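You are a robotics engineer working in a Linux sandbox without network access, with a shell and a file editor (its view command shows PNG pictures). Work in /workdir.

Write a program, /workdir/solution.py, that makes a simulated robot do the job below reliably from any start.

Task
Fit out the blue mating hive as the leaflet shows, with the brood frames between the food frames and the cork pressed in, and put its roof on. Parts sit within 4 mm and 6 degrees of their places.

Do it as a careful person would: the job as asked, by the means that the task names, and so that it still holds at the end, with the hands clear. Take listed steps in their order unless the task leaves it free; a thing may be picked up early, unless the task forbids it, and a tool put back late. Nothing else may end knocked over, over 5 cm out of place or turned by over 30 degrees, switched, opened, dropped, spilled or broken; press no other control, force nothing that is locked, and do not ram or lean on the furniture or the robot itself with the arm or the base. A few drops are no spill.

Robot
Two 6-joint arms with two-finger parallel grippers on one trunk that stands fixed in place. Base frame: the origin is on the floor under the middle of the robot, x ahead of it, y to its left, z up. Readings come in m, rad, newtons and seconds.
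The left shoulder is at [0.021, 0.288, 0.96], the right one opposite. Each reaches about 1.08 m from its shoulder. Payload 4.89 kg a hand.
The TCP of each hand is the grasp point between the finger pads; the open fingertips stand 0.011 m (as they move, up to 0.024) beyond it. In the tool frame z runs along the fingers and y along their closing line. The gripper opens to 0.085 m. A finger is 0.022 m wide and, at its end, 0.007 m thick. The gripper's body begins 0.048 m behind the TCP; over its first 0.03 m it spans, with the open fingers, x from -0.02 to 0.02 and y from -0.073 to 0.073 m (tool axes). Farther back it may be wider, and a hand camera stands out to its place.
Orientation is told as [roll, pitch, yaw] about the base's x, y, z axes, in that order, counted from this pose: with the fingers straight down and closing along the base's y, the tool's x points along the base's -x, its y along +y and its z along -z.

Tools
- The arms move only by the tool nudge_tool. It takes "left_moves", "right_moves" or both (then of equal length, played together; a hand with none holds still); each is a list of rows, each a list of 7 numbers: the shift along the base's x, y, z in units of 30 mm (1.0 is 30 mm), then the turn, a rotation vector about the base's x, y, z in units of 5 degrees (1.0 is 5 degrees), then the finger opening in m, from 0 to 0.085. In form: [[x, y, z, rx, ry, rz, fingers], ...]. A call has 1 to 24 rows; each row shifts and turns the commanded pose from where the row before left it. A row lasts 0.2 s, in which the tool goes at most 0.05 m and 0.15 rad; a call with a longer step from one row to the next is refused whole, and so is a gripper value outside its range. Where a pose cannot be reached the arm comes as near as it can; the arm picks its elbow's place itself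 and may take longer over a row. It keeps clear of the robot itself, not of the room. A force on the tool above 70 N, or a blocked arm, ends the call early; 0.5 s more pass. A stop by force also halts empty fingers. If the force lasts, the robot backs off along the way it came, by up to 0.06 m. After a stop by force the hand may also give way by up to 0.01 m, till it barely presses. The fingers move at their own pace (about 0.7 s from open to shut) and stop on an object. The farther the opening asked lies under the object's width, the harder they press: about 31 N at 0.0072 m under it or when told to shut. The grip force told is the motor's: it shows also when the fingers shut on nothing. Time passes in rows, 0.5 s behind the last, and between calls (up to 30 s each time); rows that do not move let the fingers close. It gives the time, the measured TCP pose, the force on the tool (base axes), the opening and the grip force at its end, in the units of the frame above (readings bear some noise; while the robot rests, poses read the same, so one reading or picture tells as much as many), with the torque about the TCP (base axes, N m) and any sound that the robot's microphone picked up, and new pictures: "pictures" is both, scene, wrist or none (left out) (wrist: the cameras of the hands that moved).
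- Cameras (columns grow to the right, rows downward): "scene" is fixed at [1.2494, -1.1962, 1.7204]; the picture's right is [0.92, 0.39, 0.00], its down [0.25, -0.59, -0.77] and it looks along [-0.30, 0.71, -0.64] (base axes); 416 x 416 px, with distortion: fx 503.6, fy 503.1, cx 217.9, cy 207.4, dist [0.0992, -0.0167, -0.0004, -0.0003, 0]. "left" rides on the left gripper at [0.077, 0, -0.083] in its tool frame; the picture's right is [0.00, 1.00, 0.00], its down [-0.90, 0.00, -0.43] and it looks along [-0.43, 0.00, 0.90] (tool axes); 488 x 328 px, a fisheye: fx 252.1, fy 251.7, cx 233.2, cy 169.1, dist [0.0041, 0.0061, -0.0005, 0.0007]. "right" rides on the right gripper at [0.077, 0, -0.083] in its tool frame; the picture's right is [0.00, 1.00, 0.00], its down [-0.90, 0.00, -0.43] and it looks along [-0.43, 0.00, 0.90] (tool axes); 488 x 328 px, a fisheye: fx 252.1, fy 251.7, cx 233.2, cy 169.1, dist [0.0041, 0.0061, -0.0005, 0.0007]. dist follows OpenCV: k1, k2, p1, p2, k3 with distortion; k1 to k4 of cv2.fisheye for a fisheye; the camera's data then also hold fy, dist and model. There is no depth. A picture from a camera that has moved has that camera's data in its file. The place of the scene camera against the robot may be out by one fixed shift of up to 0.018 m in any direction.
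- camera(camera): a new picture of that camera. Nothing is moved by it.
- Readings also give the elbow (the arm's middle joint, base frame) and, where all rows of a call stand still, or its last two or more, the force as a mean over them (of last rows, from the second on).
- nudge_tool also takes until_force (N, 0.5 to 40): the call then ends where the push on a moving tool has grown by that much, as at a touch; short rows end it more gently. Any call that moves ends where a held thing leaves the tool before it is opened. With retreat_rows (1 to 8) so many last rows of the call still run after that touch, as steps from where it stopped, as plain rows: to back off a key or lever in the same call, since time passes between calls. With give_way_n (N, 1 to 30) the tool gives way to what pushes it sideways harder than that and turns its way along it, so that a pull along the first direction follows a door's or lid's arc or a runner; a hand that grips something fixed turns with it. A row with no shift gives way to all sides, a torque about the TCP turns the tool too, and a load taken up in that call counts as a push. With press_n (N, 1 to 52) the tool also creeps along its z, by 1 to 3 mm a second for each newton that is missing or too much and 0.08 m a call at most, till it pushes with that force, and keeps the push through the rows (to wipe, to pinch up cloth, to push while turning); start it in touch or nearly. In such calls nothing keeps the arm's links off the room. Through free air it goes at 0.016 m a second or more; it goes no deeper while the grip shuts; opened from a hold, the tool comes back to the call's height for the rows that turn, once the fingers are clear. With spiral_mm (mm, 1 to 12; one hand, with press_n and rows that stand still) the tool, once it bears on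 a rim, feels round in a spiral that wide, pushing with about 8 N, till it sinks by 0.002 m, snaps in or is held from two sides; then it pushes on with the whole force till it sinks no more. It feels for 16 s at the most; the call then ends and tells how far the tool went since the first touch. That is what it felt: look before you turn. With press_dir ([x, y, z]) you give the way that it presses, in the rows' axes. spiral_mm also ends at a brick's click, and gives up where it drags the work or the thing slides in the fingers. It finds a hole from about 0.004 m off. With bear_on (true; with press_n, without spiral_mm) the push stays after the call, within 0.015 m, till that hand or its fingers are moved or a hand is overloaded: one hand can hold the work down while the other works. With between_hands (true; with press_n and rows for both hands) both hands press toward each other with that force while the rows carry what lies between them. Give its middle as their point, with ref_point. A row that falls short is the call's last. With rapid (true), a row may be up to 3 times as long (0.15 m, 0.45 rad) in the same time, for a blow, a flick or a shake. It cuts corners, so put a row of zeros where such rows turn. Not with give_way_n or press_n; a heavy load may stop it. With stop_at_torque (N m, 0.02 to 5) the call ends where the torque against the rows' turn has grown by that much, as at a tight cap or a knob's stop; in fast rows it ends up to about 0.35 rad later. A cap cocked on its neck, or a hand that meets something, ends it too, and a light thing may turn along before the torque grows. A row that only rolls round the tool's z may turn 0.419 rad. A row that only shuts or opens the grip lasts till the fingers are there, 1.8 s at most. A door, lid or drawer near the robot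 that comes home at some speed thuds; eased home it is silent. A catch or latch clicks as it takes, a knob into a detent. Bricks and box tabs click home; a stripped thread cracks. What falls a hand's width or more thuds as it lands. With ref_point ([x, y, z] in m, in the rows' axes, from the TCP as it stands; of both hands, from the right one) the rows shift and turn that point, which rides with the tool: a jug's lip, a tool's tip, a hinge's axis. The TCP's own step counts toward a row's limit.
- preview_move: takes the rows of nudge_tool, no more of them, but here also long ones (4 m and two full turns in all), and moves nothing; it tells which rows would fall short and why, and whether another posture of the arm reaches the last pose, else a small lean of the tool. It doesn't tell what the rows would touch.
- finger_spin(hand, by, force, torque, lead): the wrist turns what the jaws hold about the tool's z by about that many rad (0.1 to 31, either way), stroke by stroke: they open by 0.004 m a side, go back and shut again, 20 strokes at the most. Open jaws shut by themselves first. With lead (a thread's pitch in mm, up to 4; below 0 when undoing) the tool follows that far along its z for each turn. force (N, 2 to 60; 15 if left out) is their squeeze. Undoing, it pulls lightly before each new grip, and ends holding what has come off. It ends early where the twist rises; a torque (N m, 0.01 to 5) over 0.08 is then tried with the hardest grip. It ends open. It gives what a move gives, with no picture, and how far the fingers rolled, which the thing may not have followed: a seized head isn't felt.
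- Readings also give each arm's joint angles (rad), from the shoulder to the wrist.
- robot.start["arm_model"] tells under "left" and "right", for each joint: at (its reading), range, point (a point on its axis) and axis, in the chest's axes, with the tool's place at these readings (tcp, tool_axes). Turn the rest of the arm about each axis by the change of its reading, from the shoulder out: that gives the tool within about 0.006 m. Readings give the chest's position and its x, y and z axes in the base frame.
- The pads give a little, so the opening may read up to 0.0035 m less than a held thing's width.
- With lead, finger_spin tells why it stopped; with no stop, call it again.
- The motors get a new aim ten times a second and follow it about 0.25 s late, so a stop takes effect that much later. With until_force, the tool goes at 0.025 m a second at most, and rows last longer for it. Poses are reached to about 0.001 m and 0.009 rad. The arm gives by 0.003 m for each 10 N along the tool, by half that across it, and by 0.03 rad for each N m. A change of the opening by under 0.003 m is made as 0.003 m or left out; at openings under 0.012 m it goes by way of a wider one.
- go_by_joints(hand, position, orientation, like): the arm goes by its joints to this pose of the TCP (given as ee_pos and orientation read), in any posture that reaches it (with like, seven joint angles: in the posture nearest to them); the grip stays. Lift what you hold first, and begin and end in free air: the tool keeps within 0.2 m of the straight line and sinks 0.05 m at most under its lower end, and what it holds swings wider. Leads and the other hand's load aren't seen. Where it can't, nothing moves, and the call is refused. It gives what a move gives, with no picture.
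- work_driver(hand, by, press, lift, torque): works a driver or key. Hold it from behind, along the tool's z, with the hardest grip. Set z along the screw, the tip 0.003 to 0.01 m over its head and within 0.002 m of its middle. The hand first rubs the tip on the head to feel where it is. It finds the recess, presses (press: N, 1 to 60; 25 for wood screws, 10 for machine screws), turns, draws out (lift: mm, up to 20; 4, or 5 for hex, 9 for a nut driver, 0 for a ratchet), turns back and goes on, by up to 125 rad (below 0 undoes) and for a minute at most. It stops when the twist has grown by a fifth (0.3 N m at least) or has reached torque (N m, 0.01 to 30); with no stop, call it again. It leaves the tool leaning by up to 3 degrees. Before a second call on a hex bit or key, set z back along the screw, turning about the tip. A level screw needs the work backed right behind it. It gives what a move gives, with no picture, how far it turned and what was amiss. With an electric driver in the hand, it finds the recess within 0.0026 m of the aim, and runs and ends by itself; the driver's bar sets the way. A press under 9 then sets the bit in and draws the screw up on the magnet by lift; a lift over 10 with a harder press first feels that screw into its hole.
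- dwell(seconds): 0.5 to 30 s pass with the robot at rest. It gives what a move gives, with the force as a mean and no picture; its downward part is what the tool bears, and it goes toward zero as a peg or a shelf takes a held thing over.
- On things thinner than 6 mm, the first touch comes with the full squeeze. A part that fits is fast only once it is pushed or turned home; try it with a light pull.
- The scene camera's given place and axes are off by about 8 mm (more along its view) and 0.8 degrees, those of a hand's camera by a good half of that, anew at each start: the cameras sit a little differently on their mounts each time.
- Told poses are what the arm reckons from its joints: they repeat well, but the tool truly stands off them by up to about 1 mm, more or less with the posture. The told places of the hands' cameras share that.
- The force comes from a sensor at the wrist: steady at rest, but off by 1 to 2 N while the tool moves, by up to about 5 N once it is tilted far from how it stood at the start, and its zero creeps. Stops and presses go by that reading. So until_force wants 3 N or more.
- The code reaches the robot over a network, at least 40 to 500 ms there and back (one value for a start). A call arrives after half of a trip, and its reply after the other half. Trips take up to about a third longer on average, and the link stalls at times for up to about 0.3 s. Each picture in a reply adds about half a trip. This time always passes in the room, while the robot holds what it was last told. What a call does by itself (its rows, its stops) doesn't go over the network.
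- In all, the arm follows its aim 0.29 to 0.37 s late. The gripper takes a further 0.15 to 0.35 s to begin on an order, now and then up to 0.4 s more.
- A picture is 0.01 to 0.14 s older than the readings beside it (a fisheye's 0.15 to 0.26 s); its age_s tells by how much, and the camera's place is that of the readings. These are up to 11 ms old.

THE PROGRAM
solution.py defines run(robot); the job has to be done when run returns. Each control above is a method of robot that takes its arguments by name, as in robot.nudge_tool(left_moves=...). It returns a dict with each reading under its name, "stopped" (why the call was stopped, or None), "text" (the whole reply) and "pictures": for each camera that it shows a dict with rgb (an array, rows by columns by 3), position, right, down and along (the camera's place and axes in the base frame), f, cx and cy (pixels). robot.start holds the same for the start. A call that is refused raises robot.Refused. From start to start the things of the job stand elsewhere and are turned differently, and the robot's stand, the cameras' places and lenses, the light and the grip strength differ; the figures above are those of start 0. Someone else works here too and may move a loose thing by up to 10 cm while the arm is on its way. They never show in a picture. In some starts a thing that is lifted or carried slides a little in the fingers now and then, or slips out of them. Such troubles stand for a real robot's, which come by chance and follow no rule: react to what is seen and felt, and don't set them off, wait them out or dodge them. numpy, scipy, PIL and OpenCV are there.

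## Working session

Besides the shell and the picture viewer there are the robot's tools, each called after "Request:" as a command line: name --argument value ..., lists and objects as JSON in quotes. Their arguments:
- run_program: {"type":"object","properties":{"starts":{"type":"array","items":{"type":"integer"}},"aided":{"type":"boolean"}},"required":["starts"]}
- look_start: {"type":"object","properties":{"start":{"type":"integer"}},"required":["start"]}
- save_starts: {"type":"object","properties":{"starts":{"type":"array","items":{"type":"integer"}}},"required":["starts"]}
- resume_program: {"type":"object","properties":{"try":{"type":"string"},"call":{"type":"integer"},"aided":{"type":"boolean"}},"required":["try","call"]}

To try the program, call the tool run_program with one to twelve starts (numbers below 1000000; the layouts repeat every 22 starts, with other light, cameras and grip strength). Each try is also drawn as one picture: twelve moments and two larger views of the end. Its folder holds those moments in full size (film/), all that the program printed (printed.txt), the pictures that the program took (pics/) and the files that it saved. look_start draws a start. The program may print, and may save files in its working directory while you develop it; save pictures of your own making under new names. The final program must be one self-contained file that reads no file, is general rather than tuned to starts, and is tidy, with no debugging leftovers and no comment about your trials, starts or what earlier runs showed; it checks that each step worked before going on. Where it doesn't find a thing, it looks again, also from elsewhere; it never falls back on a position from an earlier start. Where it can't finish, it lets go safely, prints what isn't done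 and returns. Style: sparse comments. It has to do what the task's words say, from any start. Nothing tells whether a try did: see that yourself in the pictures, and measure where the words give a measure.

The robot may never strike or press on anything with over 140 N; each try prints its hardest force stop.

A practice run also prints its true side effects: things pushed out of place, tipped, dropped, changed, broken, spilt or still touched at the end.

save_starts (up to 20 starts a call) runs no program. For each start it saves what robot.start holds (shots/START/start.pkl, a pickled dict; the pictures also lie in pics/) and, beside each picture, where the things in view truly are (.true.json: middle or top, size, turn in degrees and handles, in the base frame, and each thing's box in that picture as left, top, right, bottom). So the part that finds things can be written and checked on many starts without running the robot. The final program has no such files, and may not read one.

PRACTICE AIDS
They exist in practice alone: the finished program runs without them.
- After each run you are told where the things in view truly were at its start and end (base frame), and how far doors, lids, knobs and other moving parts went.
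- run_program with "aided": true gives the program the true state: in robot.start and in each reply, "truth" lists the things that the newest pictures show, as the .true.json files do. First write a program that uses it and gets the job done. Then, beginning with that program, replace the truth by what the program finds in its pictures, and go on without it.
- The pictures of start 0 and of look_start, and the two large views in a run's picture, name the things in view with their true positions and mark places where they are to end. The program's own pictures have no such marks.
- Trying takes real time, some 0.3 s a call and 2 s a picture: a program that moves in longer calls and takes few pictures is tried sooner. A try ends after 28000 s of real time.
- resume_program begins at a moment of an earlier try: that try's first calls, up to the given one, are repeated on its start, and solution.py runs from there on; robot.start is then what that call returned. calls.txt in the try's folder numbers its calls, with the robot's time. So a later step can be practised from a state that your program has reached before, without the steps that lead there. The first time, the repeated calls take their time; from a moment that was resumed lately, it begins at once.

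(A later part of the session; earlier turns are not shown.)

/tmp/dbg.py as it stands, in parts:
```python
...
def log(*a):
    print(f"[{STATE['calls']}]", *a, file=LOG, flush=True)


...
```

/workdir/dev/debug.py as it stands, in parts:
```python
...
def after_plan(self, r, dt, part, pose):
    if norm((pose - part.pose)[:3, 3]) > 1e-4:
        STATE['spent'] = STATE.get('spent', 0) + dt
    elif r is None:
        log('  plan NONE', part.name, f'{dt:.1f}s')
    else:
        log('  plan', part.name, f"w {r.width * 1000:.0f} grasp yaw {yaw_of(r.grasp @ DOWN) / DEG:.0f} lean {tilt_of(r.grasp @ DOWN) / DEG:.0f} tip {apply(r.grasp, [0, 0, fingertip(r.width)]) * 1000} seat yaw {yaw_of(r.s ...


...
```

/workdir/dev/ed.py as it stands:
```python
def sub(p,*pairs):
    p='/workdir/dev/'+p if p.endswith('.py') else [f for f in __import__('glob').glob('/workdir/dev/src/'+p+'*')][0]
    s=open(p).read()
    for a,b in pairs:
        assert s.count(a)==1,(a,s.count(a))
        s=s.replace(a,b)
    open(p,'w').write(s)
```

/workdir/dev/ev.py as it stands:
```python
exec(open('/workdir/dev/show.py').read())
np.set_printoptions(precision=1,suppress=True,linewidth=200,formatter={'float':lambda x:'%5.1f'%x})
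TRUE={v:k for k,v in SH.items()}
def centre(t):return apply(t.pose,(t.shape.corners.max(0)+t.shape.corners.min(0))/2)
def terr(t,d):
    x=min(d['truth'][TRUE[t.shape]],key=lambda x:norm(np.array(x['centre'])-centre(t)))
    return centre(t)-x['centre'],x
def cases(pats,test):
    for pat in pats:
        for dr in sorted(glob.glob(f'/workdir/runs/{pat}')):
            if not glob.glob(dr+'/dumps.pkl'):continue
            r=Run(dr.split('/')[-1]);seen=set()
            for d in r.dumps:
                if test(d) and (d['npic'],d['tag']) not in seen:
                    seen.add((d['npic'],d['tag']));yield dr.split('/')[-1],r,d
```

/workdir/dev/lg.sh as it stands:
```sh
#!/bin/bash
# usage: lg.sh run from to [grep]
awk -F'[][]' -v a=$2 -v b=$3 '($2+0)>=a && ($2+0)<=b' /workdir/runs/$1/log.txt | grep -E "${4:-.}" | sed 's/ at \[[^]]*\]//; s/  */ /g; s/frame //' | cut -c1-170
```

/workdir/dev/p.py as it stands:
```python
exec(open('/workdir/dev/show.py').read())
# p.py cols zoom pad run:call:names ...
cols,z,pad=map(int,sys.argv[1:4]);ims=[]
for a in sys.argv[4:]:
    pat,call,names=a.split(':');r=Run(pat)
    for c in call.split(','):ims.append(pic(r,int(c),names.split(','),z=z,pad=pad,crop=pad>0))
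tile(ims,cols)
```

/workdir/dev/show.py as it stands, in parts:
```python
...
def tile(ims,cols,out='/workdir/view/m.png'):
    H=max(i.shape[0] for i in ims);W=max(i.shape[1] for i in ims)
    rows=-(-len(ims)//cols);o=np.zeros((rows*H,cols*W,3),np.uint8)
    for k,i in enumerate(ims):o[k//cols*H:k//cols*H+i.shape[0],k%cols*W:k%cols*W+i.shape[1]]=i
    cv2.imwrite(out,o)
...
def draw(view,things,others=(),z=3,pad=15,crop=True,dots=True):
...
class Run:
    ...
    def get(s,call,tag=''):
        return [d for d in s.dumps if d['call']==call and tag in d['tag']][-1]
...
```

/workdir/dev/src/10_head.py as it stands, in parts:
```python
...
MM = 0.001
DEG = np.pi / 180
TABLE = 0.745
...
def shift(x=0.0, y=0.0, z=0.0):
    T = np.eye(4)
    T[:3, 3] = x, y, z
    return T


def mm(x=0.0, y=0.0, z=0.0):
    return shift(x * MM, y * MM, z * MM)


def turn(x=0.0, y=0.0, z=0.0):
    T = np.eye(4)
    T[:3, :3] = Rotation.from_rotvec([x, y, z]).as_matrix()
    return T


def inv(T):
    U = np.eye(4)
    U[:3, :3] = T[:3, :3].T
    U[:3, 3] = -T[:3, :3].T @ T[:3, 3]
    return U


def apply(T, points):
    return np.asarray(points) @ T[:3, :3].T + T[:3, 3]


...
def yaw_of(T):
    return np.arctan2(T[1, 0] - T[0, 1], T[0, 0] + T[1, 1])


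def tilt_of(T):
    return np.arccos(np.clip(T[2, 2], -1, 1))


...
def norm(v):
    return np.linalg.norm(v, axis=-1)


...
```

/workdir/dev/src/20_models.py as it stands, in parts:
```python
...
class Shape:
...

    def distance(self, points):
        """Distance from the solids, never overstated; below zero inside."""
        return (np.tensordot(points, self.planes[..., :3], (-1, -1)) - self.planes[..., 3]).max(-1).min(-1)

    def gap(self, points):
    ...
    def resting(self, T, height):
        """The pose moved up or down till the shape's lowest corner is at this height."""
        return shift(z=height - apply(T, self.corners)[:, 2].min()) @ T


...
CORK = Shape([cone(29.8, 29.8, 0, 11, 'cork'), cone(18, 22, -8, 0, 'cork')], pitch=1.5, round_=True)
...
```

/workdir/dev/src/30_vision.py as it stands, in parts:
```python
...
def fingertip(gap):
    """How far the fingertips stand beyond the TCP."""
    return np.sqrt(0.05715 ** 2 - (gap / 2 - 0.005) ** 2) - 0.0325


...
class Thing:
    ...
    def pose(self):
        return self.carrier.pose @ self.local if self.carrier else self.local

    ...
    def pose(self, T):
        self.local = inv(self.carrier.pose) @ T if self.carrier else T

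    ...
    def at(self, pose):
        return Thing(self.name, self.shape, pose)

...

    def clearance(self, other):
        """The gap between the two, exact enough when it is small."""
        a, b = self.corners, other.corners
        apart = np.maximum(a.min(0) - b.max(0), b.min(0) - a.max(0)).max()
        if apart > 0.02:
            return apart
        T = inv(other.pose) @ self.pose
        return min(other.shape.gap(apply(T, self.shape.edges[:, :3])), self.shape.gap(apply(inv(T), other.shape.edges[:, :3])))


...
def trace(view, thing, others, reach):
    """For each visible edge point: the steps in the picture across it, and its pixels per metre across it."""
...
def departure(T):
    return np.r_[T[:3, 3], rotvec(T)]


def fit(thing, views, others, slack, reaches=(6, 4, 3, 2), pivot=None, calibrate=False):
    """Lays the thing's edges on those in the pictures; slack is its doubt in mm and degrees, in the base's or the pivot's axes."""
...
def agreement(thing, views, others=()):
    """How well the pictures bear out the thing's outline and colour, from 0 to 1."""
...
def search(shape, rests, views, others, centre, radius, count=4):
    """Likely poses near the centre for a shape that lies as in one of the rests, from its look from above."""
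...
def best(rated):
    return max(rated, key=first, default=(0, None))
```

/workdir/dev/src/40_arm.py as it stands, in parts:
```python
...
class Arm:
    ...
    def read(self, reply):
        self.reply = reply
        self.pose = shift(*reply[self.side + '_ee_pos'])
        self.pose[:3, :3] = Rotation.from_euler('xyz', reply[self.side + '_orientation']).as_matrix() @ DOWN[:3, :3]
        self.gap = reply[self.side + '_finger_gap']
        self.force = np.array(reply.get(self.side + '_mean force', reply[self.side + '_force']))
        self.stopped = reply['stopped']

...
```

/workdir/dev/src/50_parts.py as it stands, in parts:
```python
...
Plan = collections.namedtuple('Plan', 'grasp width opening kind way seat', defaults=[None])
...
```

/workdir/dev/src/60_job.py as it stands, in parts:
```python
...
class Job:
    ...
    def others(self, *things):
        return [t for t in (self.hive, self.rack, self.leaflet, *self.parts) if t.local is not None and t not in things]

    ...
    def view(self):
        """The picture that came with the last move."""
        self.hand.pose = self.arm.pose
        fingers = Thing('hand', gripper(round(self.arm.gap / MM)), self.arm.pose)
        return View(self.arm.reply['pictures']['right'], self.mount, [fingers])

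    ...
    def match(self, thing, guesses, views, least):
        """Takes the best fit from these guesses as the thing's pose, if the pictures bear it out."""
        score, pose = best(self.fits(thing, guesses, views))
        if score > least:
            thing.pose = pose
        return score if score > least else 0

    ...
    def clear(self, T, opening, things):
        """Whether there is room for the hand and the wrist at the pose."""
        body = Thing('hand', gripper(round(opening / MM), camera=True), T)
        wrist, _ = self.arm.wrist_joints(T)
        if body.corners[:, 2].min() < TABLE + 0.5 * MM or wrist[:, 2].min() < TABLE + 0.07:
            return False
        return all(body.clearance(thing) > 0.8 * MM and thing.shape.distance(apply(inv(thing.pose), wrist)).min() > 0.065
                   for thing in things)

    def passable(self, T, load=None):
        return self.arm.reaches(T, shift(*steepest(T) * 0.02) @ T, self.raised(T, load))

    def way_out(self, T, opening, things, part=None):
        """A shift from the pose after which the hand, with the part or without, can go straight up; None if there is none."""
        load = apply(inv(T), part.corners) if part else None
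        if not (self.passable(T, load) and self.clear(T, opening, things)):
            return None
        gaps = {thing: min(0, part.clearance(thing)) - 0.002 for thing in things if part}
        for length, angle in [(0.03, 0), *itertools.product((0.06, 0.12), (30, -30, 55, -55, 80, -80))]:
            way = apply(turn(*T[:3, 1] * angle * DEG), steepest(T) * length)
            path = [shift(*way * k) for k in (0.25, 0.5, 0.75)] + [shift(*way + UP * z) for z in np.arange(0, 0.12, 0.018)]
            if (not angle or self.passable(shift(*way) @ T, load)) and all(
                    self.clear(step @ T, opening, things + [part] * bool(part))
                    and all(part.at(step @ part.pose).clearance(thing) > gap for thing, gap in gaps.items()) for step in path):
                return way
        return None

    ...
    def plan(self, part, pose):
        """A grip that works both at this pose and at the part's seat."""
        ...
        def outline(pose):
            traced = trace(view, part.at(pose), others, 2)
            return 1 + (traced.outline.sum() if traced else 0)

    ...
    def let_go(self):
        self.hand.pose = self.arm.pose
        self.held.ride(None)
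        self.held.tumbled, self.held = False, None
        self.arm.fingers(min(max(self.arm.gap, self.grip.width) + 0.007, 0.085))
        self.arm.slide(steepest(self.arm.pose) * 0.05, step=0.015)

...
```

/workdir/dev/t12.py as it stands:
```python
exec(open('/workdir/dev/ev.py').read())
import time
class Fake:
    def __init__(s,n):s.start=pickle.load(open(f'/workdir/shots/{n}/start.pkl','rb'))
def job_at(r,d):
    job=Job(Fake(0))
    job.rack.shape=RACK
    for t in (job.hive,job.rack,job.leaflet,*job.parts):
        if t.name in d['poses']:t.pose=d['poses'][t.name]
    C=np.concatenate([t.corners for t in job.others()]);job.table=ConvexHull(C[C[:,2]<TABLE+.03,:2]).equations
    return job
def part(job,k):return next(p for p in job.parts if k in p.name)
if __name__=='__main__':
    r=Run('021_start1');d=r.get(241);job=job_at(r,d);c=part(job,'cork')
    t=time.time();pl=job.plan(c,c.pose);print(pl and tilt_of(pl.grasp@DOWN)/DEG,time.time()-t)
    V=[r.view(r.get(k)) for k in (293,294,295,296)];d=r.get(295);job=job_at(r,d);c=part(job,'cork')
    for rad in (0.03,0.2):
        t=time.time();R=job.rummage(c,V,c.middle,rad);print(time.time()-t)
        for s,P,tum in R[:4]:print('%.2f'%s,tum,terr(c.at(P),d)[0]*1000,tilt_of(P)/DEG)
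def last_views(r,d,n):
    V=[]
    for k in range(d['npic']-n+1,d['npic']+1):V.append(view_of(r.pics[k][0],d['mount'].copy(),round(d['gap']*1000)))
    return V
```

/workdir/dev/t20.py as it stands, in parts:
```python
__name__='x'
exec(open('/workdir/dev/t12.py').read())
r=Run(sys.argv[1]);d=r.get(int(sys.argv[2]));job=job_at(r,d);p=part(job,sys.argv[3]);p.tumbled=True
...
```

```bash
cd /workdir; dev/lg.sh 028_start144 6 17 'slide|mount' | cut -c1-150; dev/lg.sh 029_start150 0 7 'mount'; cat > dev/t21.py <<'E'
__name__='x';exec(open('/workdir/dev/t12.py').read())
ims=[]
for a in sys.argv[1:]:
  n,c=a.split(':');r=Run(n)
  for d in [d for d in r.dumps if d['call']==int(c) and d['tag'].startswith('hold')][:1]:
    job=job_at(r,d);p=next(p for p in job.parts if p.name==d['held']);plan=Plan(*d['grip'][:3],None,None,d['grip'][-1]);v=r.view(d)
    pivot=plan.grasp@shift(z=fingertip(plan.width)-.005);pads=d['tool']@inv(plan.grasp)@pivot;O=job.others(p);R=[]
    for x,z,sw in [(0,0,0),(2.5,0,0),(-2.5,0,0),(0,-3,0),(0,4,0),(0,0,5),(0,0,-5)]:
        f=fit(p.at(pads@mm(x,0,z)@turn(y=sw*DEG)@inv(pivot)),[v],O,(1.5,1,1.2,1,.8,.7),pivot=pivot)
        e,t=terr(f,d);tr=trace(v,f,O,2)
        print(a,(x,z,sw),'%.2f'%agreement(f,[v],O),tr.outline.sum(),departure(inv(pads)@f.pose@pivot)/np.repeat([MM,DEG],3),'err',e*1000,'tilt %.0f/%d'%(tilt_of(f.pose)/DEG,t['tilt']))
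    for P in (d['tool']@inv(plan.grasp),d['poses'][p.name]):ims.append(draw(v,[p.at(P)],z=3,pad=22))
tile(ims,4)
E
python3 dev/t21.py 029_start150:16 029_start150:19 028_start144:17 028_start144:20
```

```text
[6] mount [-0.2 -1.4 -6.6 -0.5 -0.1 -0.1] yaw 107.0 tilt 0.1 | err [-1. 0.5 -0. ] dyaw 0.0 truetilt 0
[7] match entrance slide True score 0.60 yaw -41.1 tilt 0.4 | err [0.1 0.6 0.5] dyaw 0.9 truetilt 0
[8] match entrance slide True score 0.65 yaw -41.9 tilt 0.2 | err [-0.2 0.7 -0.3] dyaw 0.1 truetilt 0
[8] plan entrance slide w 28 grasp yaw 90 lean 0 tip [ 0. -7. 53.] seat yaw 0 0.2s
[10] match entrance slide True score 0.80 yaw -41.4 tilt 0.1 | err [-0.2 0.7 0. ] dyaw 0.6 truetilt 0
[10] match entrance slide True score 0.73 yaw -41.6 tilt 0.2 | err [-0.1 0.8 -0.2] dyaw 0.4 truetilt 0
[15] fetched entrance slide True gap 28.1
[6] mount [-2.6 2.1 -3.4 -0.2 0.6 0.1] yaw -25.9 tilt 0.1 | err [-0.9 0.1 -0.1] dyaw 0.1 truetilt 0
029_start150:16 (0, 0, 0) 0.49 84 [ -2.3   0.6  -0.3   0.7  -1.4  -0.2] err [  2.2   4.0   1.4] tilt 5/3
029_start150:16 (2.5, 0, 0) 0.44 96 [  1.9   0.4  -1.1  -1.0   0.7  -0.0] err [ -0.5  -0.4   1.6] tilt 3/3
029_start150:16 (-2.5, 0, 0) 0.48 86 [ -3.0   0.6   0.4   0.7  -1.1  -0.0] err [  2.5   4.6   0.7] tilt 5/3
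029_start150:16 (0, -3, 0) 0.39 89 [ -0.0   0.3  -2.7   0.0  -0.0  -0.2] err [  0.8   1.4   3.4] tilt 4/3
029_start150:16 (0, 4, 0) 0.29 99 [ -0.1   0.5   3.4   0.0   0.5   0.1] err [  0.8   1.7  -2.7] tilt 3/3
029_start150:16 (0, 0, 5) 0.55 95 [ -1.0   0.7  -1.6  -0.7   6.2  -0.2] err [ -0.4   0.1   1.6] tilt 2/3
029_start150:16 (0, 0, -5) 0.52 83 [ -0.2   0.3  -1.8   0.3  -3.4   0.0] err [  1.7   2.8   3.1] tilt 7/3
029_start150:19 (0, 0, 0) 0.28 85 [ -2.2   0.7  -0.5   0.5  -1.2   0.0] err [  2.2   3.7   1.3] tilt 4/5
029_start150:19 (2.5, 0, 0) 0.21 96 [  1.9   0.4  -0.9  -0.7   0.6  -0.0] err [ -0.3  -0.7   1.2] tilt 3/5
029_start150:19 (-2.5, 0, 0) 0.27 85 [ -2.9   0.7   0.3   0.6  -1.0   0.1] err [  2.4   4.3   0.6] tilt 4/5
029_start150:19 (0, -3, 0) 0.22 88 [ -0.1   0.4  -2.8  -0.1   0.0  -0.0] err [  0.9   1.2   3.4] tilt 3/5
029_start150:19 (0, 4, 0) 0.16 95 [ -1.0   0.7   2.6   0.3   0.4   0.0] err [  1.2   2.2  -2.1] tilt 2/5
029_start150:19 (0, 0, 5) 0.30 96 [ -0.8   0.7  -1.8  -0.6   6.7  -0.2] err [ -0.5  -0.5   1.6] tilt 4/5
029_start150:19 (0, 0, -5) 0.20 79 [ -1.5   0.5  -1.1   0.6  -4.8  -0.2] err [  2.6   4.3   2.5] tilt 8/5
028_start144:17 (0, 0, 0) 0.38 92 [ -0.9  -0.4  -1.0  -0.5   0.1  -0.1] err [ -3.7  -0.3   0.8] tilt 4/2
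028_start144:17 (2.5, 0, 0) 0.65 100 [  2.5  -0.3  -0.5   0.6   0.0   0.1] err [ -0.5   1.0   0.1] tilt 4/2
028_start144:17 (-2.5, 0, 0) 0.36 93 [ -1.7  -0.5  -0.2  -0.7   0.1  -0.1] err [ -4.4  -0.6   0.1] tilt 4/2
028_start144:17 (0, -3, 0) 0.46 94 [  1.0  -0.3  -3.1   0.4   0.4   0.1] err [ -1.6   0.6   2.8] tilt 4/2
028_start144:17 (0, 4, 0) 0.55 102 [ -0.1  -0.5   2.7  -0.3   0.8  -0.0] err [ -2.9   0.1  -3.0] tilt 3/2
028_start144:17 (0, 0, 5) 0.77 100 [ -0.5  -0.6  -1.2   0.3   5.8   0.1] err [ -1.0   1.0   0.3] tilt 2/2
028_start144:17 (0, 0, -5) 0.43 87 [ -0.5  -0.3  -1.5  -0.7  -3.7  -0.1] err [ -4.7  -0.9   2.0] tilt 8/2
028_start144:20 (0, 0, 0) 0.32 92 [ -0.8  -0.2  -0.9  -0.6   0.1  -0.1] err [ -2.9  -1.1   1.3] tilt 9/3
028_start144:20 (2.5, 0, 0) 0.57 100 [  2.6  -0.0  -0.4   0.5  -0.0   0.0] err [  0.1   0.2   0.3] tilt 9/3
028_start144:20 (-2.5, 0, 0) 0.31 93 [ -1.6  -0.2  -0.0  -0.8   0.1  -0.1] err [ -3.8  -1.4   0.6] tilt 9/3
028_start144:20 (0, -3, 0) 0.35 94 [  0.8  -0.0  -2.7  -0.1   0.3  -0.0] err [ -1.0  -0.5   2.8] tilt 9/3
028_start144:20 (0, 4, 0) 0.47 101 [ -0.2  -0.2   2.9  -0.5   0.7  -0.1] err [ -2.7  -1.0  -2.6] tilt 9/3
028_start144:20 (0, 0, 5) 0.64 100 [ -0.2  -0.3  -1.4   0.5   6.1   0.0] err [  0.0   0.4   0.7] tilt 3/3
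028_start144:20 (0, 0, -5) 0.32 51 [ -1.3  -0.3  -0.7   0.0  -4.9   0.0] err [ -5.4  -1.5   2.2] tilt 14/3
```

View /workdir/view/m.png

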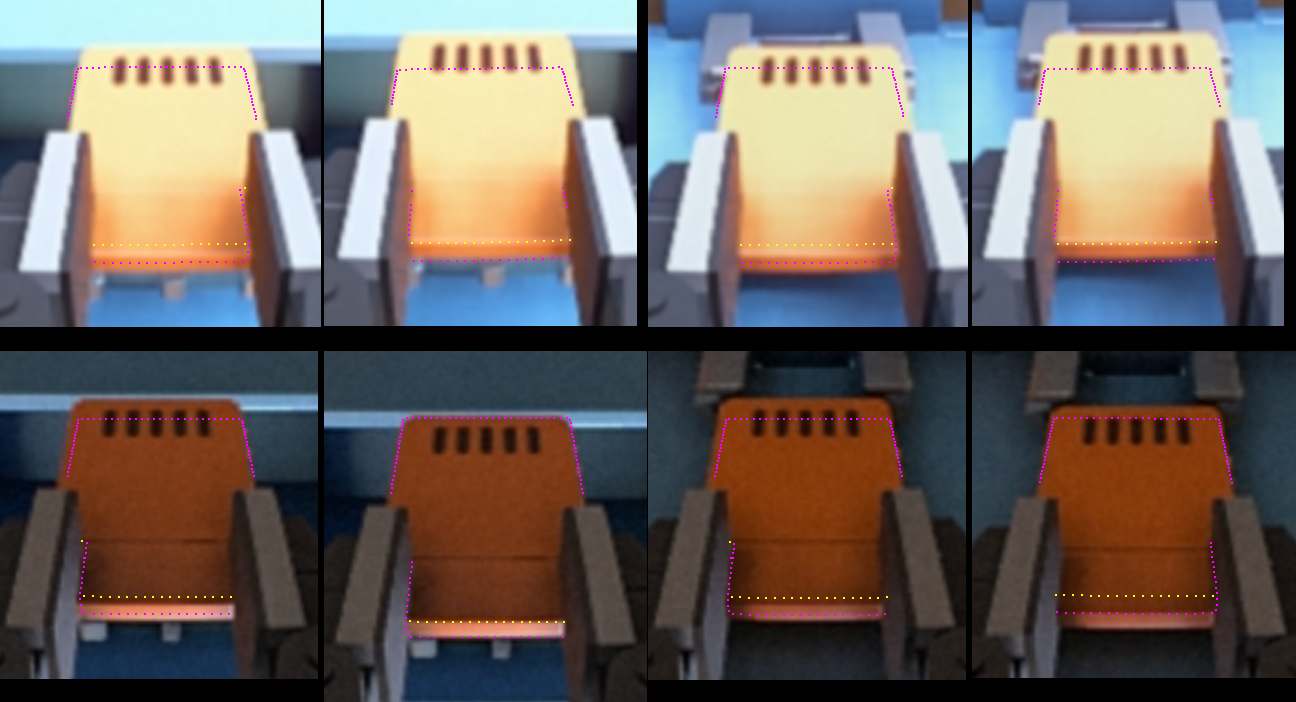

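```bash
cd /workdir; cat > dev/t22.py <<'E'
__name__='x';exec(open('/workdir/dev/t12.py').read())
seen=set()
for n,r,d in cases(sys.argv[1].split(','),lambda d:d['tag']=='hold entrance slide' and d['call']<24):
    if n in seen:continue
    seen.add(n)
    job=job_at(r,d);p=job.parts[0];plan=Plan(*d['grip'][:3],None,None,d['grip'][-1]);v=r.view(d)
    pivot=plan.grasp@shift(z=fingertip(plan.width)-.005);pads=d['tool']@inv(plan.grasp)@pivot;O=job.others(p);R=[]
    for x,z,sw in itertools.product((-1.5,1.5),(-2,2,6),(-6,-3,0,3,6,9)):
        f=fit(p.at(pads@mm(x,0,z)@turn(y=sw*DEG)@inv(pivot)),[v],O,(1.5,1,1.2,1,2,.7),pivot=pivot);R.append((agreement(f,[v],O),f))
    s,f=best(R);e,t=terr(f,d);e-=terr(job.hive,d)[0]*[1,1,0];N=p.at(pads@inv(pivot));e0=terr(N,d)[0]-terr(job.hive,d)[0]*[1,1,0]
    Rt=d['tool'][:3,:3]
    print(n[:3]+n[9:],'%.2f'%s,(departure(inv(pads)@f.pose@pivot)/np.repeat([MM,DEG],3))[[0,2,4]],'err',e@Rt*1000,'true slip',-e0@Rt*1000,'tilt nom %.0f est %.0f true %d'%(tilt_of(N.pose)/DEG,tilt_of(f.pose)/DEG,t['tilt']))
E
python3 dev/t22.py '024*,026*,027*,028*,029*' | sed 's/  */ /g'
```

```text
02432 0.83 [ 1.3 1.4 0.3] err [ 0.2 -0.3 0.7] true slip [ 1.2 -0.4 0.8] tilt nom 4 est 4 true 4
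02444 0.67 [ 2.5 6.7 -1.8] err [ 0.2 -0.8 3.2] true slip [ 1.4 0.7 3.2] tilt nom 2 est 1 true 2
02446 0.75 [ 3.2 -1.5 0.1] err [ 1.6 -0.1 -2.3] true slip [ 1.6 0.7 0.8] tilt nom 4 est 4 true 4
02447 0.63 [ 1.3 5.3 -1.3] err [ -0.6 0.7 4.2] true slip [ 1.4 -1.5 1.0] tilt nom 4 est 5 true 4
02448 0.76 [ 2.0 -1.6 -1.1] err [ 1.8 -0.6 -2.3] true slip [ -0.3 2.3 0.6] tilt nom 4 est 5 true 4
02449 0.76 [ 1.0 1.2 0.7] err [ -0.9 -0.7 0.5] true slip [ 2.3 -0.1 0.8] tilt nom 4 est 3 true 3
02450 0.81 [ 1.1 1.7 0.1] err [ -1.8 0.3 2.2] true slip [ 2.9 0.1 -0.5] tilt nom 4 est 4 true 4
02451 0.70 [ -1.9 6.0 1.0] err [ -1.8 -0.6 2.6] true slip [ 0.4 -0.3 3.6] tilt nom 2 est 2 true 2
02452 0.38 [ 2.4 -1.4 -0.3] err [ 0.8 0.2 -2.0] true slip [ 1.5 -0.0 0.6] tilt nom 4 est 4 true 4
02453 0.79 [ -0.3 0.2 0.4] err [ -0.9 0.6 0.5] true slip [ 0.8 -1.6 -0.2] tilt nom 4 est 3 true 4
02652 0.38 [ 2.3 -1.2 -0.3] err [ 1.2 0.5 -1.7] true slip [ 0.9 -0.1 0.5] tilt nom 4 est 4 true 4
027132 0.67 [ 1.8 2.6 -1.4] err [ 1.6 -0.1 2.3] true slip [ -0.5 -0.5 0.2] tilt nom 1 est 1 true 1
027133 0.72 [ 1.1 2.0 -2.8] err [ 1.8 0.7 0.5] true slip [ -1.9 -0.9 1.2] tilt nom 3 est 5 true 3
027134 0.71 [ 1.7 -2.1 -0.3] err [ 2.1 0.6 -1.9] true slip [ -0.5 0.3 -0.2] tilt nom 4 est 4 true 4
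027135 0.62 [ 3.4 2.9 -0.6] err [ 1.6 0.4 -2.0] true slip [ 1.6 -0.3 4.8] tilt nom 4 est 5 true 4
027136 0.85 [ -0.2 0.7 0.1] err [ 0.1 -0.5 0.1] true slip [ -0.3 1.0 0.7] tilt nom 4 est 4 true 4
027137 0.67 [ 0.4 -1.4 -0.7] err [ 1.3 -0.7 -2.0] true slip [ -1.1 0.4 0.5] tilt nom 4 est 5 true 4
027138 0.76 [ 1.6 4.6 -1.7] err [ -1.2 0.3 4.7] true slip [ 2.0 0.5 -0.3] tilt nom 4 est 6 true 4
027139 0.72 [ -2.7 1.3 -0.4] err [ -2.3 -0.8 1.8] true slip [ -0.6 1.5 -0.6] tilt nom 2 est 1 true 2
027140 0.79 [ 0.3 0.4 0.2] err [ -0.5 0.1 -0.1] true slip [ 0.8 -0.9 0.5] tilt nom 4 est 4 true 4
027141 0.43 [ 1.1 -2.0 -0.5] err [ -0.1 0.4 -1.5] true slip [ 1.0 -1.4 -0.6] tilt nom 4 est 5 true 4
027142 0.67 [ 2.4 -1.9 -0.8] err [ 2.7 -0.1 -2.7] true slip [ -0.7 0.4 0.7] tilt nom 4 est 5 true 4
028144 0.81 [ 1.2 1.1 3.2] err [ 0.6 -0.5 1.8] true slip [ 1.9 -0.2 -0.3] tilt nom 4 est 1 true 2
029145 0.75 [ 0.6 -0.6 7.0] err [ 0.4 -0.8 0.4] true slip [ 3.3 1.4 -0.4] tilt nom 4 est 3 true 3
029147 0.76 [ 1.4 -2.0 5.9] err [ 0.9 -0.2 -1.8] true slip [ 3.1 1.0 0.4] tilt nom 4 est 2 true 3
029148 0.75 [ -0.6 6.4 1.0] err [ 0.0 0.4 2.7] true slip [ -0.2 1.3 3.7] tilt nom 4 est 3 true 1
029149 0.84 [ -0.2 -1.1 5.6] err [ 0.1 -0.7 -0.6] true slip [ 2.2 2.0 0.1] tilt nom 4 est 2 true 2
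029150 0.55 [ -0.1 -2.6 6.0] err [ 0.4 -0.5 -2.6] true slip [ 2.1 1.4 0.6] tilt nom 4 est 2 true 3
029151 0.72 [ 2.7 -2.9 3.1] err [ 0.4 -0.7 -0.3] true slip [ 3.6 0.3 -2.2] tilt nom 4 est 1 true 1
029152 0.77 [ 2.1 -2.7 4.9] err [ 0.7 -1.0 -0.8] true slip [ 3.6 1.1 -1.4] tilt nom 4 est 1 true 2
```

```bash
cd /workdir; cat > dev/t23.py <<'E'
# ways of all nominal plans
__name__='x';exec(open('/workdir/dev/t12.py').read())
import collections
C=collections.Counter();T=0
for dr in sorted(sum((glob.glob('/workdir/runs/'+p) for p in sys.argv[1].split(',')),[])):
    r=Run(dr.split('/')[-1]);done=set()
    for d in r.dumps:
        if d['tag'].startswith('hold') and d['held'] not in done:
            done.add(d['held']);e=[q for q in r.dumps if q['tag']=='match '+d['held'] and q['call']<d['call']][-1]
            job=job_at(r,e);p=next(p for p in job.parts if p.name==d['held']);t=time.time();pl=job.plan(p,p.pose);T+=time.time()-t
            k='none' if pl is None else 'up' if norm(pl.way)<.031 else 'slant';C[k]+=1
            if k!='up':print(dr[14:],e['call'],p.name,k,'tilt %.0f'%(tilt_of(p.pose)/DEG),pl and pl.way*1000)
print(C,T)
E
python3 dev/t23.py '029_start147,029_start151'; python3 - <<'E'
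import sys;sys.path.insert(0,'/workdir/dev')
from ed import sub
sub('30',('''    def clearance(self, other):''','''    def distance(self, points):
        return self.shape.distance(apply(inv(self.pose), points))

    def clearance(self, other):'''))
sub('60',('''        return all(body.clearance(thing) > 0.8 * MM and thing.shape.distance(apply(inv(thing.pose), wrist)).min() > 0.065
                   for thing in things)
''','''        return all(body.clearance(thing) > 0.8 * MM and thing.distance(wrist).min() > 0.065 for thing in things)
'''),
('''        load = apply(inv(T), part.corners) if part else None
        if not (self.passable(T, load) and self.clear(T, opening, things)):
            return None
        gaps = {thing: min(0, part.clearance(thing)) - 0.002 for thing in things if part}
''','''        load = apply(inv(T), part.corners) if part else None
        if not (self.passable(T, load) and self.clear(T, opening, things)):
            return None
        edges = apply(part.pose, part.shape.edges[::2, :3]) if part else np.empty((0, 3))
        outside = {thing: edges[thing.distance(edges) > MM] for thing in things if part}
'''),
('''                    and all(part.at(step @ part.pose).clearance(thing) > gap for thing, gap in gaps.items()) for step in path):
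''','''                    and all((thing.distance(apply(step, points)) > -0.002).all() for thing, points in outside.items()) for step in path):
'''))
s=open('/workdir/dev/debug.py').read()
s=s.replace("seat yaw {yaw_of(r.seat) / DEG:.0f} {dt:.1f}s\")","seat yaw {yaw_of(r.seat) / DEG:.0f} way {r.way * 1000} {dt:.1f}s\")")
open('/workdir/dev/debug.py','w').write(s)
E
sed -n '/def distance(self, points):/,/def hides/p' dev/src/20_models.py; (python3 dev/t23.py '029*' > /tmp/a.txt 2>&1 & python3 dev/t23.py '027*' > /tmp/b.txt 2>&1; wait); cat /tmp/a.txt /tmp/b.txt
```

```text
029_start147 9 entrance slide slant tilt 0 [ 21.1  21.4  52.0]
029_start151 9 entrance slide slant tilt 0 [ 21.3  21.1  52.0]
Counter({'up': 22, 'slant': 2}) 4.739248514175415
    def distance(self, points):
        """Distance from the solids, never overstated; below zero inside."""
        return (np.tensordot(points, self.planes[..., :3], (-1, -1)) - self.planes[..., 3]).max(-1).min(-1)

    def gap(self, points):
        """The least distance of the points, if it is under 0.02."""
        near = ((points > self.corners.min(0) - 0.02) & (points < self.corners.max(0) + 0.02)).all(1)
        return self.distance(points[near]).min(initial=0.02)

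    def hides(self, eye, points):
029_start148 123 first brood frame none tilt 159 None
029_start150 456 feeder lid slant tilt 8 [-23.9 -19.1  51.6]
029_start152 104 feeder lid slant tilt 2 [-19.9 -22.4  51.9]
029_start152 166 queen excluder none tilt 94 None
Counter({'up': 90, 'none': 2, 'slant': 2}) 19.13370990753174
Counter({'up': 135}) 25.26780414581299
```

```bash
cd /workdir; python3 - <<'E'
import re
def show(run,a,b,n=9):
    print(run);k=0
    for l in open(f'/workdir/runs/{run}/log.txt'):
        m=re.match(r'\[(\d+)\]',l)
        if not m or not a<=int(m[1])<=b:continue
        l=re.sub(r' at \[[^]]*\]','',l);l=re.sub(' +',' ',l).strip()
        if re.search('hold|lower|match hive|SEATED|plan',l):
            print(l[:140]);k+=1
            if k>n*3:break
show('029_start147',100,200,8);show('029_start151',163,200,6)
E
```

```text
029_start147
[101] lower stopped True part-seat [ 0.2 -0.4 -0.5] force [-0.1 -0.2 1.1]
[104] match hive True score 0.65 yaw -24.4 tilt 0.1 | err [-1.4 0.4 0.1] dyaw -0.4 truetilt 0
[104] SEATED queen excluder 0.9 [ 0.1 -0.6 -0.3]
[105] plan first brood frame w 30 grasp yaw 180 lean 0 tip [-0. 0. 10.] seat yaw 0 0.1s
[112] hold score 0.43 gap 30.0 slip [ 0. -1. 6.9] [-0.3 1.1 0.2] 0.7s yaw -24.6 tilt 0.9 | err [-0.6 1.7 -1.1] dyaw -0.6 truetilt 1
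[112] match hive True score 0.51 yaw -24.4 tilt 0.0 | err [-1. 0.3 -0.1] dyaw -0.4 truetilt 0
[115] hold score 0.26 gap 30.0 slip [-1.1 0.1 -1.1] [0.7 2. 0.4] 0.9s yaw -24.4 tilt 1.4 | err [-0.9 0.6 6.4] dyaw -0.4 truetilt 0
[115] match hive True score 0.62 yaw -24.4 tilt 0.1 | err [-1. 0.4 0.1] dyaw -0.4 truetilt 0
[117] lower stopped True part-seat [-0.4 0.2 7.1] force [-0.6 0. 1.5]
[119] hold score 0.22 gap 30.0 slip [-0.5 0.2 -1. ] [0.8 1.4 0.6] 0.8s yaw -24.5 tilt 0.4 | err [-0.9 1.1 7.1] dyaw -0.5 truetilt 1
[119] match hive True score 0.66 yaw -24.3 tilt 0.0 | err [-0.9 0.6 -0.4] dyaw -0.3 truetilt 0
[121] lower stopped True part-seat [-0.2 -0.1 7.6] force [-0.2 -0.2 0.3]
[123] hold score 0.21 gap 30.0 slip [-0.3 0.3 -1.1] [0.7 1.4 0.5] 0.8s yaw -24.5 tilt 0.2 | err [-0.6 1. 7.5] dyaw -0.5 truetilt 1
[123] match hive True score 0.68 yaw -24.4 tilt 0.0 | err [-1. 0.6 -0.4] dyaw -0.4 truetilt 0
[125] lower stopped True part-seat [ 0.6 0.1 11.3] force [0.1 0.1 0.3]
[127] hold score 0.23 gap 30.0 slip [-0.4 0.4 -1.4] [0.6 1.8 0.5] 0.8s yaw -24.0 tilt 0.4 | err [-0.2 0.7 7.8] dyaw 0.0 truetilt 1
[127] match hive True score 0.67 yaw -24.3 tilt 0.1 | err [-1.1 0.2 -0.1] dyaw -0.3 truetilt 0
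[129] lower stopped True part-seat [-0.3 0.4 7.9] force [ 0. -0.7 0.5]
[131] hold score 0.22 gap 30.0 slip [-0.5 0.3 -1.2] [0.5 1.5 0.6] 0.8s yaw -24.5 tilt 0.3 | err [-0.4 0.3 7.1] dyaw -0.5 truetilt 1
[131] match hive True score 0.64 yaw -24.2 tilt 0.0 | err [-0.9 0.9 -0.3] dyaw -0.2 truetilt 0
[136] lower stopped True part-seat [-0.6 1.8 7.2] force [ 0. -0.2 1.4]
[138] hold score 0.21 gap 30.0 slip [-0.1 0.3 -1.4] [0.7 1.6 0.7] 0.9s yaw -24.7 tilt 0.4 | err [-0.8 0.3 7.5] dyaw -0.7 truetilt 1
[138] match hive True score 0.69 yaw -24.0 tilt 0.1 | err [-1. 0.7 -0.1] dyaw -0.0 truetilt 0
[141] lower stopped True part-seat [ 0. -1.1 11.8] force [-0.4 1.4 0.5]
[143] hold score 0.22 gap 30.0 slip [-0.3 0.2 -1.2] [0.8 1.8 0.6] 1.1s yaw -23.7 tilt 0.2 | err [-0.4 1.1 7.1] dyaw -0.7 truetilt 1
029_start151
[163] plan first food frame w 30 grasp yaw 180 lean 45 tip [-0.7 0. 17.7] seat yaw 0 0.1s
[172] hold score 0.53 gap 30.0 slip [-1.5 1. 0.1] [-0.3 0.6 -0.5] 0.7s yaw 34.7 tilt 0.8 | err [-0.7 -1.4 1.1] dyaw -0.3 truetilt 1
[172] match hive True score 0.56 yaw 34.5 tilt 0.0 | err [-0.9 -1.5 -0.4] dyaw 0.5 truetilt 0
[175] hold score 0.51 gap 30.0 slip [1.4 1. 0.9] [-0.5 -3.9 -0.5] 0.7s yaw 34.7 tilt 4.4 | err [-2.5 -1.8 1.1] dyaw -0.3 truetilt 1
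[175] match hive True score 0.54 yaw 34.5 tilt 0.0 | err [-0.9 -1.1 -0.5] dyaw 0.5 truetilt 0
[179] lower stopped True part-seat [0.4 0.6 6.5] force [ 1.9 -0.7 0.5]
[181] hold score 0.54 gap 30.0 slip [-1.2 0.8 0. ] [-0.5 0.5 -0.5] 0.7s yaw 34.4 tilt 4.4 | err [-0.5 -0.6 0.9] dyaw 0.4 truetilt 4
[181] match hive True score 0.55 yaw 34.5 tilt 0.1 | err [-1.3 -1.2 -0.9] dyaw 0.5 truetilt 0
[183] lower stopped True part-seat [ 0.5 -0.1 4.1] force [ 1.1 -0.5 -0.6]
[185] hold score 0.52 gap 30.0 slip [-0.9 0.9 -0.1] [-0.4 0.7 -0.5] 0.6s yaw 34.5 tilt 0.1 | err [ 0.1 -0.6 1. ] dyaw 0.5 truetilt 1
[185] match hive True score 0.56 yaw 34.5 tilt 0.0 | err [-0.8 -0.9 -0.8] dyaw 0.5 truetilt 0
[188] lower stopped True part-seat [ 0.5 -1. 5.9] force [ 0.3 -0.4 -1.8]
[190] hold score 0.54 gap 30.0 slip [-0.9 1. -0.2] [-0.4 0.6 -0.4] 0.7s yaw 34.5 tilt 0.1 | err [ 0.1 -0.9 2. ] dyaw 0.5 truetilt 1
[190] match hive True score 0.57 yaw 34.4 tilt 0.1 | err [-0.9 -1.1 -0.8] dyaw 0.4 truetilt 0
[192] lower stopped True part-seat [-0.3 0.2 5.4] force [ 4.2 1.4 -1.8]
[194] hold score 0.53 gap 30.0 slip [-1.1 0.9 0.1] [-0.5 0.7 -0.5] 0.7s yaw 34.2 tilt 0.3 | err [-0.4 -0.3 1.2] dyaw 0.2 truetilt 1
[194] match hive True score 0.61 yaw 34.3 tilt 0.0 | err [-1. -0.8 -0.8] dyaw 0.3 truetilt 0
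[199] lower stopped True part-seat [0.3 1.4 4.2] force [ 1.9 -1. 0.2]
```

```bash
cd /workdir; sed -i 's/(0,4,0),(0,0,5)/(0,4,0),(0,7,0),(0,0,5)/; s/z=3,pad=22/z=2,pad=12/' dev/t21.py; python3 dev/t21.py 029_start147:112 029_start147:115 | sed 's/  */ /g'
```

```text
029_start147:112 (0, 0, 0) 0.35 179 [ 0.3 -0.2 2.1 1.0 1.1 -1.2] err [ -0.6 1.9 3.7] tilt 2/1
029_start147:112 (2.5, 0, 0) 0.34 173 [ 2.4 0.4 1.7 -0.4 0.5 0.2] err [ 0.3 -0.2 4.0] tilt 0/1
029_start147:112 (-2.5, 0, 0) 0.36 173 [ -0.8 -0.1 -0.4 0.4 1.5 0.5] err [ -1.5 1.8 6.1] tilt 2/1
029_start147:112 (0, -3, 0) 0.36 182 [ -0.1 -0.3 -1.9 0.2 1.3 0.4] err [ -1.0 1.5 7.6] tilt 1/1
029_start147:112 (0, 4, 0) 0.45 183 [ -0.0 -0.7 6.4 -0.1 1.1 0.2] err [ -1.0 1.9 -0.7] tilt 1/1
029_start147:112 (0, 7, 0) 0.45 182 [ -0.2 -0.7 6.8 -0.1 1.1 0.3] err [ -1.1 1.9 -1.1] tilt 1/1
029_start147:112 (0, 0, 5) 0.36 182 [ -1.9 -0.7 0.6 -0.3 3.7 0.1] err [ -1.1 1.7 5.2] tilt 4/1
029_start147:112 (0, 0, -5) 0.25 173 [ -0.3 1.2 0.3 -1.1 -4.7 -0.2] err [ -6.0 1.2 5.5] tilt 5/1
029_start147:115 (0, 0, 0) 0.29 173 [ -1.2 -0.2 -0.9 0.6 2.1 0.4] err [ -1.5 1.0 6.3] tilt 1/0
029_start147:115 (2.5, 0, 0) 0.25 173 [ 2.1 -0.0 1.4 0.0 -0.4 0.2] err [ -0.4 -0.2 3.9] tilt 2/0
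029_start147:115 (-2.5, 0, 0) 0.21 173 [ -1.7 0.1 0.5 -0.1 -0.2 0.0] err [ -3.8 1.1 4.9] tilt 1/0
029_start147:115 (0, -3, 0) 0.24 173 [ 0.5 -0.3 -3.5 0.6 -0.5 0.3] err [ -1.6 1.0 8.8] tilt 2/0
029_start147:115 (0, 4, 0) 0.32 183 [ -0.2 -0.8 5.9 0.2 0.2 0.3] err [ -1.8 1.5 -0.6] tilt 1/0
029_start147:115 (0, 7, 0) 0.32 182 [ -0.5 -0.9 6.5 0.1 0.3 0.3] err [ -2.0 1.7 -1.2] tilt 1/0
029_start147:115 (0, 0, 5) 0.23 173 [ -2.1 -0.1 -0.3 0.4 4.5 0.3] err [ -1.0 0.5 5.7] tilt 3/0
029_start147:115 (0, 0, -5) 0.21 173 [ -0.6 0.8 -0.1 -0.9 -4.9 -0.3] err [ -6.2 0.8 5.7] tilt 6/0
```

View /workdir/view/m.png

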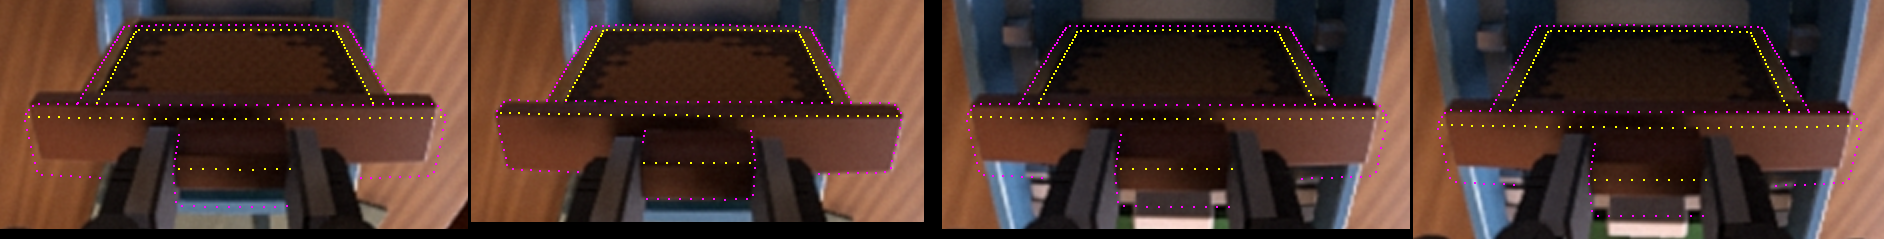

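```bash
cd /workdir; python3 - <<'E'
import sys;sys.path.insert(0,'/workdir/dev')
from ed import sub
sub('60',("""        others = self.others(part)

        def outline""","""        others = self.others(part)
        before = (departure(inv(pads) @ part.pose @ pivot) / units)[::2]

        def outline"""),
("""            likely = (1 - 0.15 * min(1, (x / 4) ** 2 + (z / 3) ** 2)) * (1 - 0.45 * min(1, (swing / 10) ** 2))
""","""            slid = min(((x - before[0]) / 4) ** 2 + ((z - before[1]) / 3) ** 2, 0.5 + (x / 4) ** 2 + (z / 3) ** 2)
            likely = (1 - 0.15 * min(1, slid)) * (1 - 0.45 * min(1, (swing / 10) ** 2))
"""),
("        starts = [(departure(inv(pads) @ part.pose @ pivot) / units)[::2], (0, 0, 0),","        starts = [before, (0, 0, 0),"),
("        over_rim, within = iter(self.DITHER), iter(self.DITHER)\n","        over_rim, within, stops = iter(self.DITHER), iter(self.DITHER), []\n"),
("""            if height < part.leeway:
                return self.let_go()
""","""            stops += [height] * (not on_rim)
            if height < part.leeway or len(stops) > 7 and height < min(0.015, min(stops) + MM):
                return self.let_go()
"""))
E
dev/lg.sh 029_start152 346 410 'INJ|rummage|  0\.|found|TROUB' | head -24; dev/lg.sh 029_start152 798 832 'touch|press|found|lower|plan'; python3 - <<'E'
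__name__='x';exec(open('/workdir/dev/t12.py').read())
r=Run('029_start152')
for c in (356,401,456,800):
    d=min(r.dumps,key=lambda d:abs(d['call']-c));print(d['call'],d['truth']['vent cork'][0]['centre'],d['truth']['vent cork'][0]['tilt'])
E
```

```text
[348] INJECT 11 17 [ 673.7 -344.5 947.2]
[348] attempt TROUBLE it slipped out of the fingers
[353] match inner cover True score 0.65 yaw 28.1 tilt 0.1 | err [-0.1 0.1 -0. ] dyaw 0.1 truetilt 0
[360] rummage cork r0.2 n4 28s 
[360] 0.26 True yaw 33.3 tilt 108.0 | err [ 373.9 -392. 136. ] dyaw 60.3 truetilt 52 
[360] 0.23 True yaw -137.8 tilt 39.3 | err [ 373.9 -396.8 136.2] dyaw 69.2 truetilt 52
[363] rummage cork r0.03 n3 11s 
[363] 0.27 False yaw -45.7 tilt 53.0 | err [ 356.2 -424.3 -0. ] dyaw -18.7 truetilt 52 
[363] 0.26 False yaw -0.0 tilt 0.0 | err [ 359. -425.7 -3.6] dyaw 27.0 truetilt 52
[368] rummage cork r0.03 n4 15s 
[368] 0.19 True yaw -134.4 tilt 73.4 | err [ 270.6 -470.2 -2.3] dyaw 72.6 truetilt 52 
[368] 0.19 True yaw -134.5 tilt 73.6 | err [ 270.6 -470.3 -2.5] dyaw 72.5 truetilt 52
[373] match rack True score 0.48 yaw -43.1 tilt 0.2 | err [-0. -0.3 0.2] dyaw -0.1 truetilt 0
[373] rummage cork r0.35 n4 56s 
[373] 0.36 True yaw 58.5 tilt 98.6 | err [ 0.1 -4.5 8.1] dyaw 85.5 truetilt 52 
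[373] 0.29 True yaw 58.0 tilt 135.8 | err [ 1.2 -2.4 8.2] dyaw 85.0 truetilt 52
[380] rummage cork r0.03 n4 11s 
[380] 0.26 True yaw 47.2 tilt 155.7 | err [ 0.7 -0.2 5.3] dyaw 74.2 truetilt 52 
[380] 0.25 True yaw 48.6 tilt 98.0 | err [-0.1 -2.7 3.3] dyaw 75.6 truetilt 52
[386] rummage cork r0.03 n4 11s 
[386] 0.20 True yaw -111.1 tilt 54.2 | err [341.5 222.3 1. ] dyaw -84.1 truetilt 52 
[386] 0.18 True yaw -116.9 tilt 130.9 | err [341.8 220.4 8.1] dyaw -89.9 truetilt 52
[391] rummage cork r0.35 n4 48s 
[391] 0.27 True yaw -119.5 tilt 109.2 | err [ 482.6 -684.4 16.5] dyaw 87.5 truetilt 52 
[800] found cork False yaw -0.1 tilt 0.2 | err [ 2.6 -0. -2.7] dyaw 26.9 truetilt 52
[800] plan cork w 30 grasp yaw 180 lean 0 tip [-0. 0. 2.] seat yaw 0 0.3s
[820] lower stopped True part-seat [-0.6 -0.8 4.2] force [ 0.2 -0.9 1.1]
[826] touch 902.6
[828] touch 928.3
[830] pressed cork False
354 [0.433, -0.07, 0.758] 52
401 [0.433, -0.07, 0.758] 52
456 [0.433, -0.07, 0.758] 52
800 [0.433, -0.07, 0.758] 52
```

```bash
cd /workdir; python3 dev/p.py 4 4 22 029_start152:373,380,800,821:cork 2>&1 | tail -1;  dev/lg.sh 029_start152 800 825 'hold|fetch'; python3 - <<'E'
__name__='x';exec(open('/workdir/dev/t12.py').read())
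r=Run('029_start152');d=r.get(380);V=last_views(r,d,4);job=job_at(r,d);c=part(job,'cork')
c.pose=CORK.resting(shift(.433,-.07,.76),TABLE)
tile([draw(v,[c],z=4,pad=28,dots=False) for v in V]+[draw(v,[c],z=4,pad=28,dots=False) for v in last_views(r,r.get(800),4)],4)
print(apply(inv(job.rack.pose),[.433,-.07,.758])*1000)
E
```

```text
IndexError: list index out of range
[809] fetched cork True gap 30.4
[812] hold score 0.28 gap 30.4 slip [-1.6 1.4 -1. ] [ 0. -0. 0.] 0.2s yaw 28.3 tilt 0.1 | err [ 1.1 1.7 -2.3] dyaw 31.3 truetilt 57
[815] hold score 0.20 gap 30.4 slip [-0.7 1.4 -0.2] [-0. -0. 0.] 0.2s yaw 28.3 tilt 0.1 | err [ 2.1 1.8 -3.4] dyaw 31.3 truetilt 57
[-168.8 -27.3  12.8]
```

View /workdir/view/m.png

```text
read_image /workdir/view/m.png failed: ret.returncode=1, ret.stderr=b'convert: the picture is 7808x2624 pixels; each side may be at most 4096\n'
```

```bash
cd /workdir; python3 - <<'E'
import glob,re,collections
seen=set();n=0;S=[];M=[];G=[]
for f in sorted(glob.glob('runs/0[12]*/log.txt')):
    name=f.split('/')[1];L=open(f).read().split('\n')
    if not any('SEATED inner' in l for l in L) and not any('left the tool' in l for l in L):continue
    n+=1;last=None;inj=False;k=0;z0=None;first=True
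    for i,l in enumerate(L):
        if m:=re.search(r'plan (?!NONE)(.*?) w ',l):last=m[1]
        if 'INJECT' in l:inj=True
        if 'left the tool' in l and not any('INJECT' in x for x in L[i:i+3]):
            z=re.findall(r'\[([^\[\]]*)\]',l)
            row=re.search(r'row (\d+)',l)
            S.append((name[:3]+'_'+name[9:],last,row and row[1],z[2].split()[-1] if len(z)>2 else '', 'inj' if inj else ''))
print(n)
for s in S:print(*s)
E
```

```text
69
016_14 first food frame 20 1003.2 
018_7 entrance slide 24 976.3 
020_7 first brood frame 3 903.4 
020_7 first brood frame 3 902.1 
021_5 first brood frame 3 901.9 
021_7 cork 9 948. 
022_18 queen cell holder 9 984.7 inj
022_18 cork 3 893.5 inj
022_2 first food frame 3 903.5 inj
022_6 first food frame 11 1000.4 inj
022_6 second food frame 3 902.9 inj
022_8 cork 4 910.5 inj
022_8 cork 2 966.8 inj
023_37 second food frame 3 902.6 
023_38 first food frame 4 1000.6 
023_38 second food frame 4 1001.7 
023_9 feeder lid 4 926.9 
023_9 second brood frame 4 1000.5 
024_47 second brood frame 15 1001.1 
025_52 entrance slide 2 772.3 
025_52 entrance slide 13 966.2 
027_133 second brood frame 24 1000.5 
027_135 second brood frame 18 1000.7 
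027_136 second brood frame 3 902.2 
027_142 first food frame 17 1000.3 
029_148 first brood frame 15 1002.9 
029_148 first brood frame 4 923.4 
```

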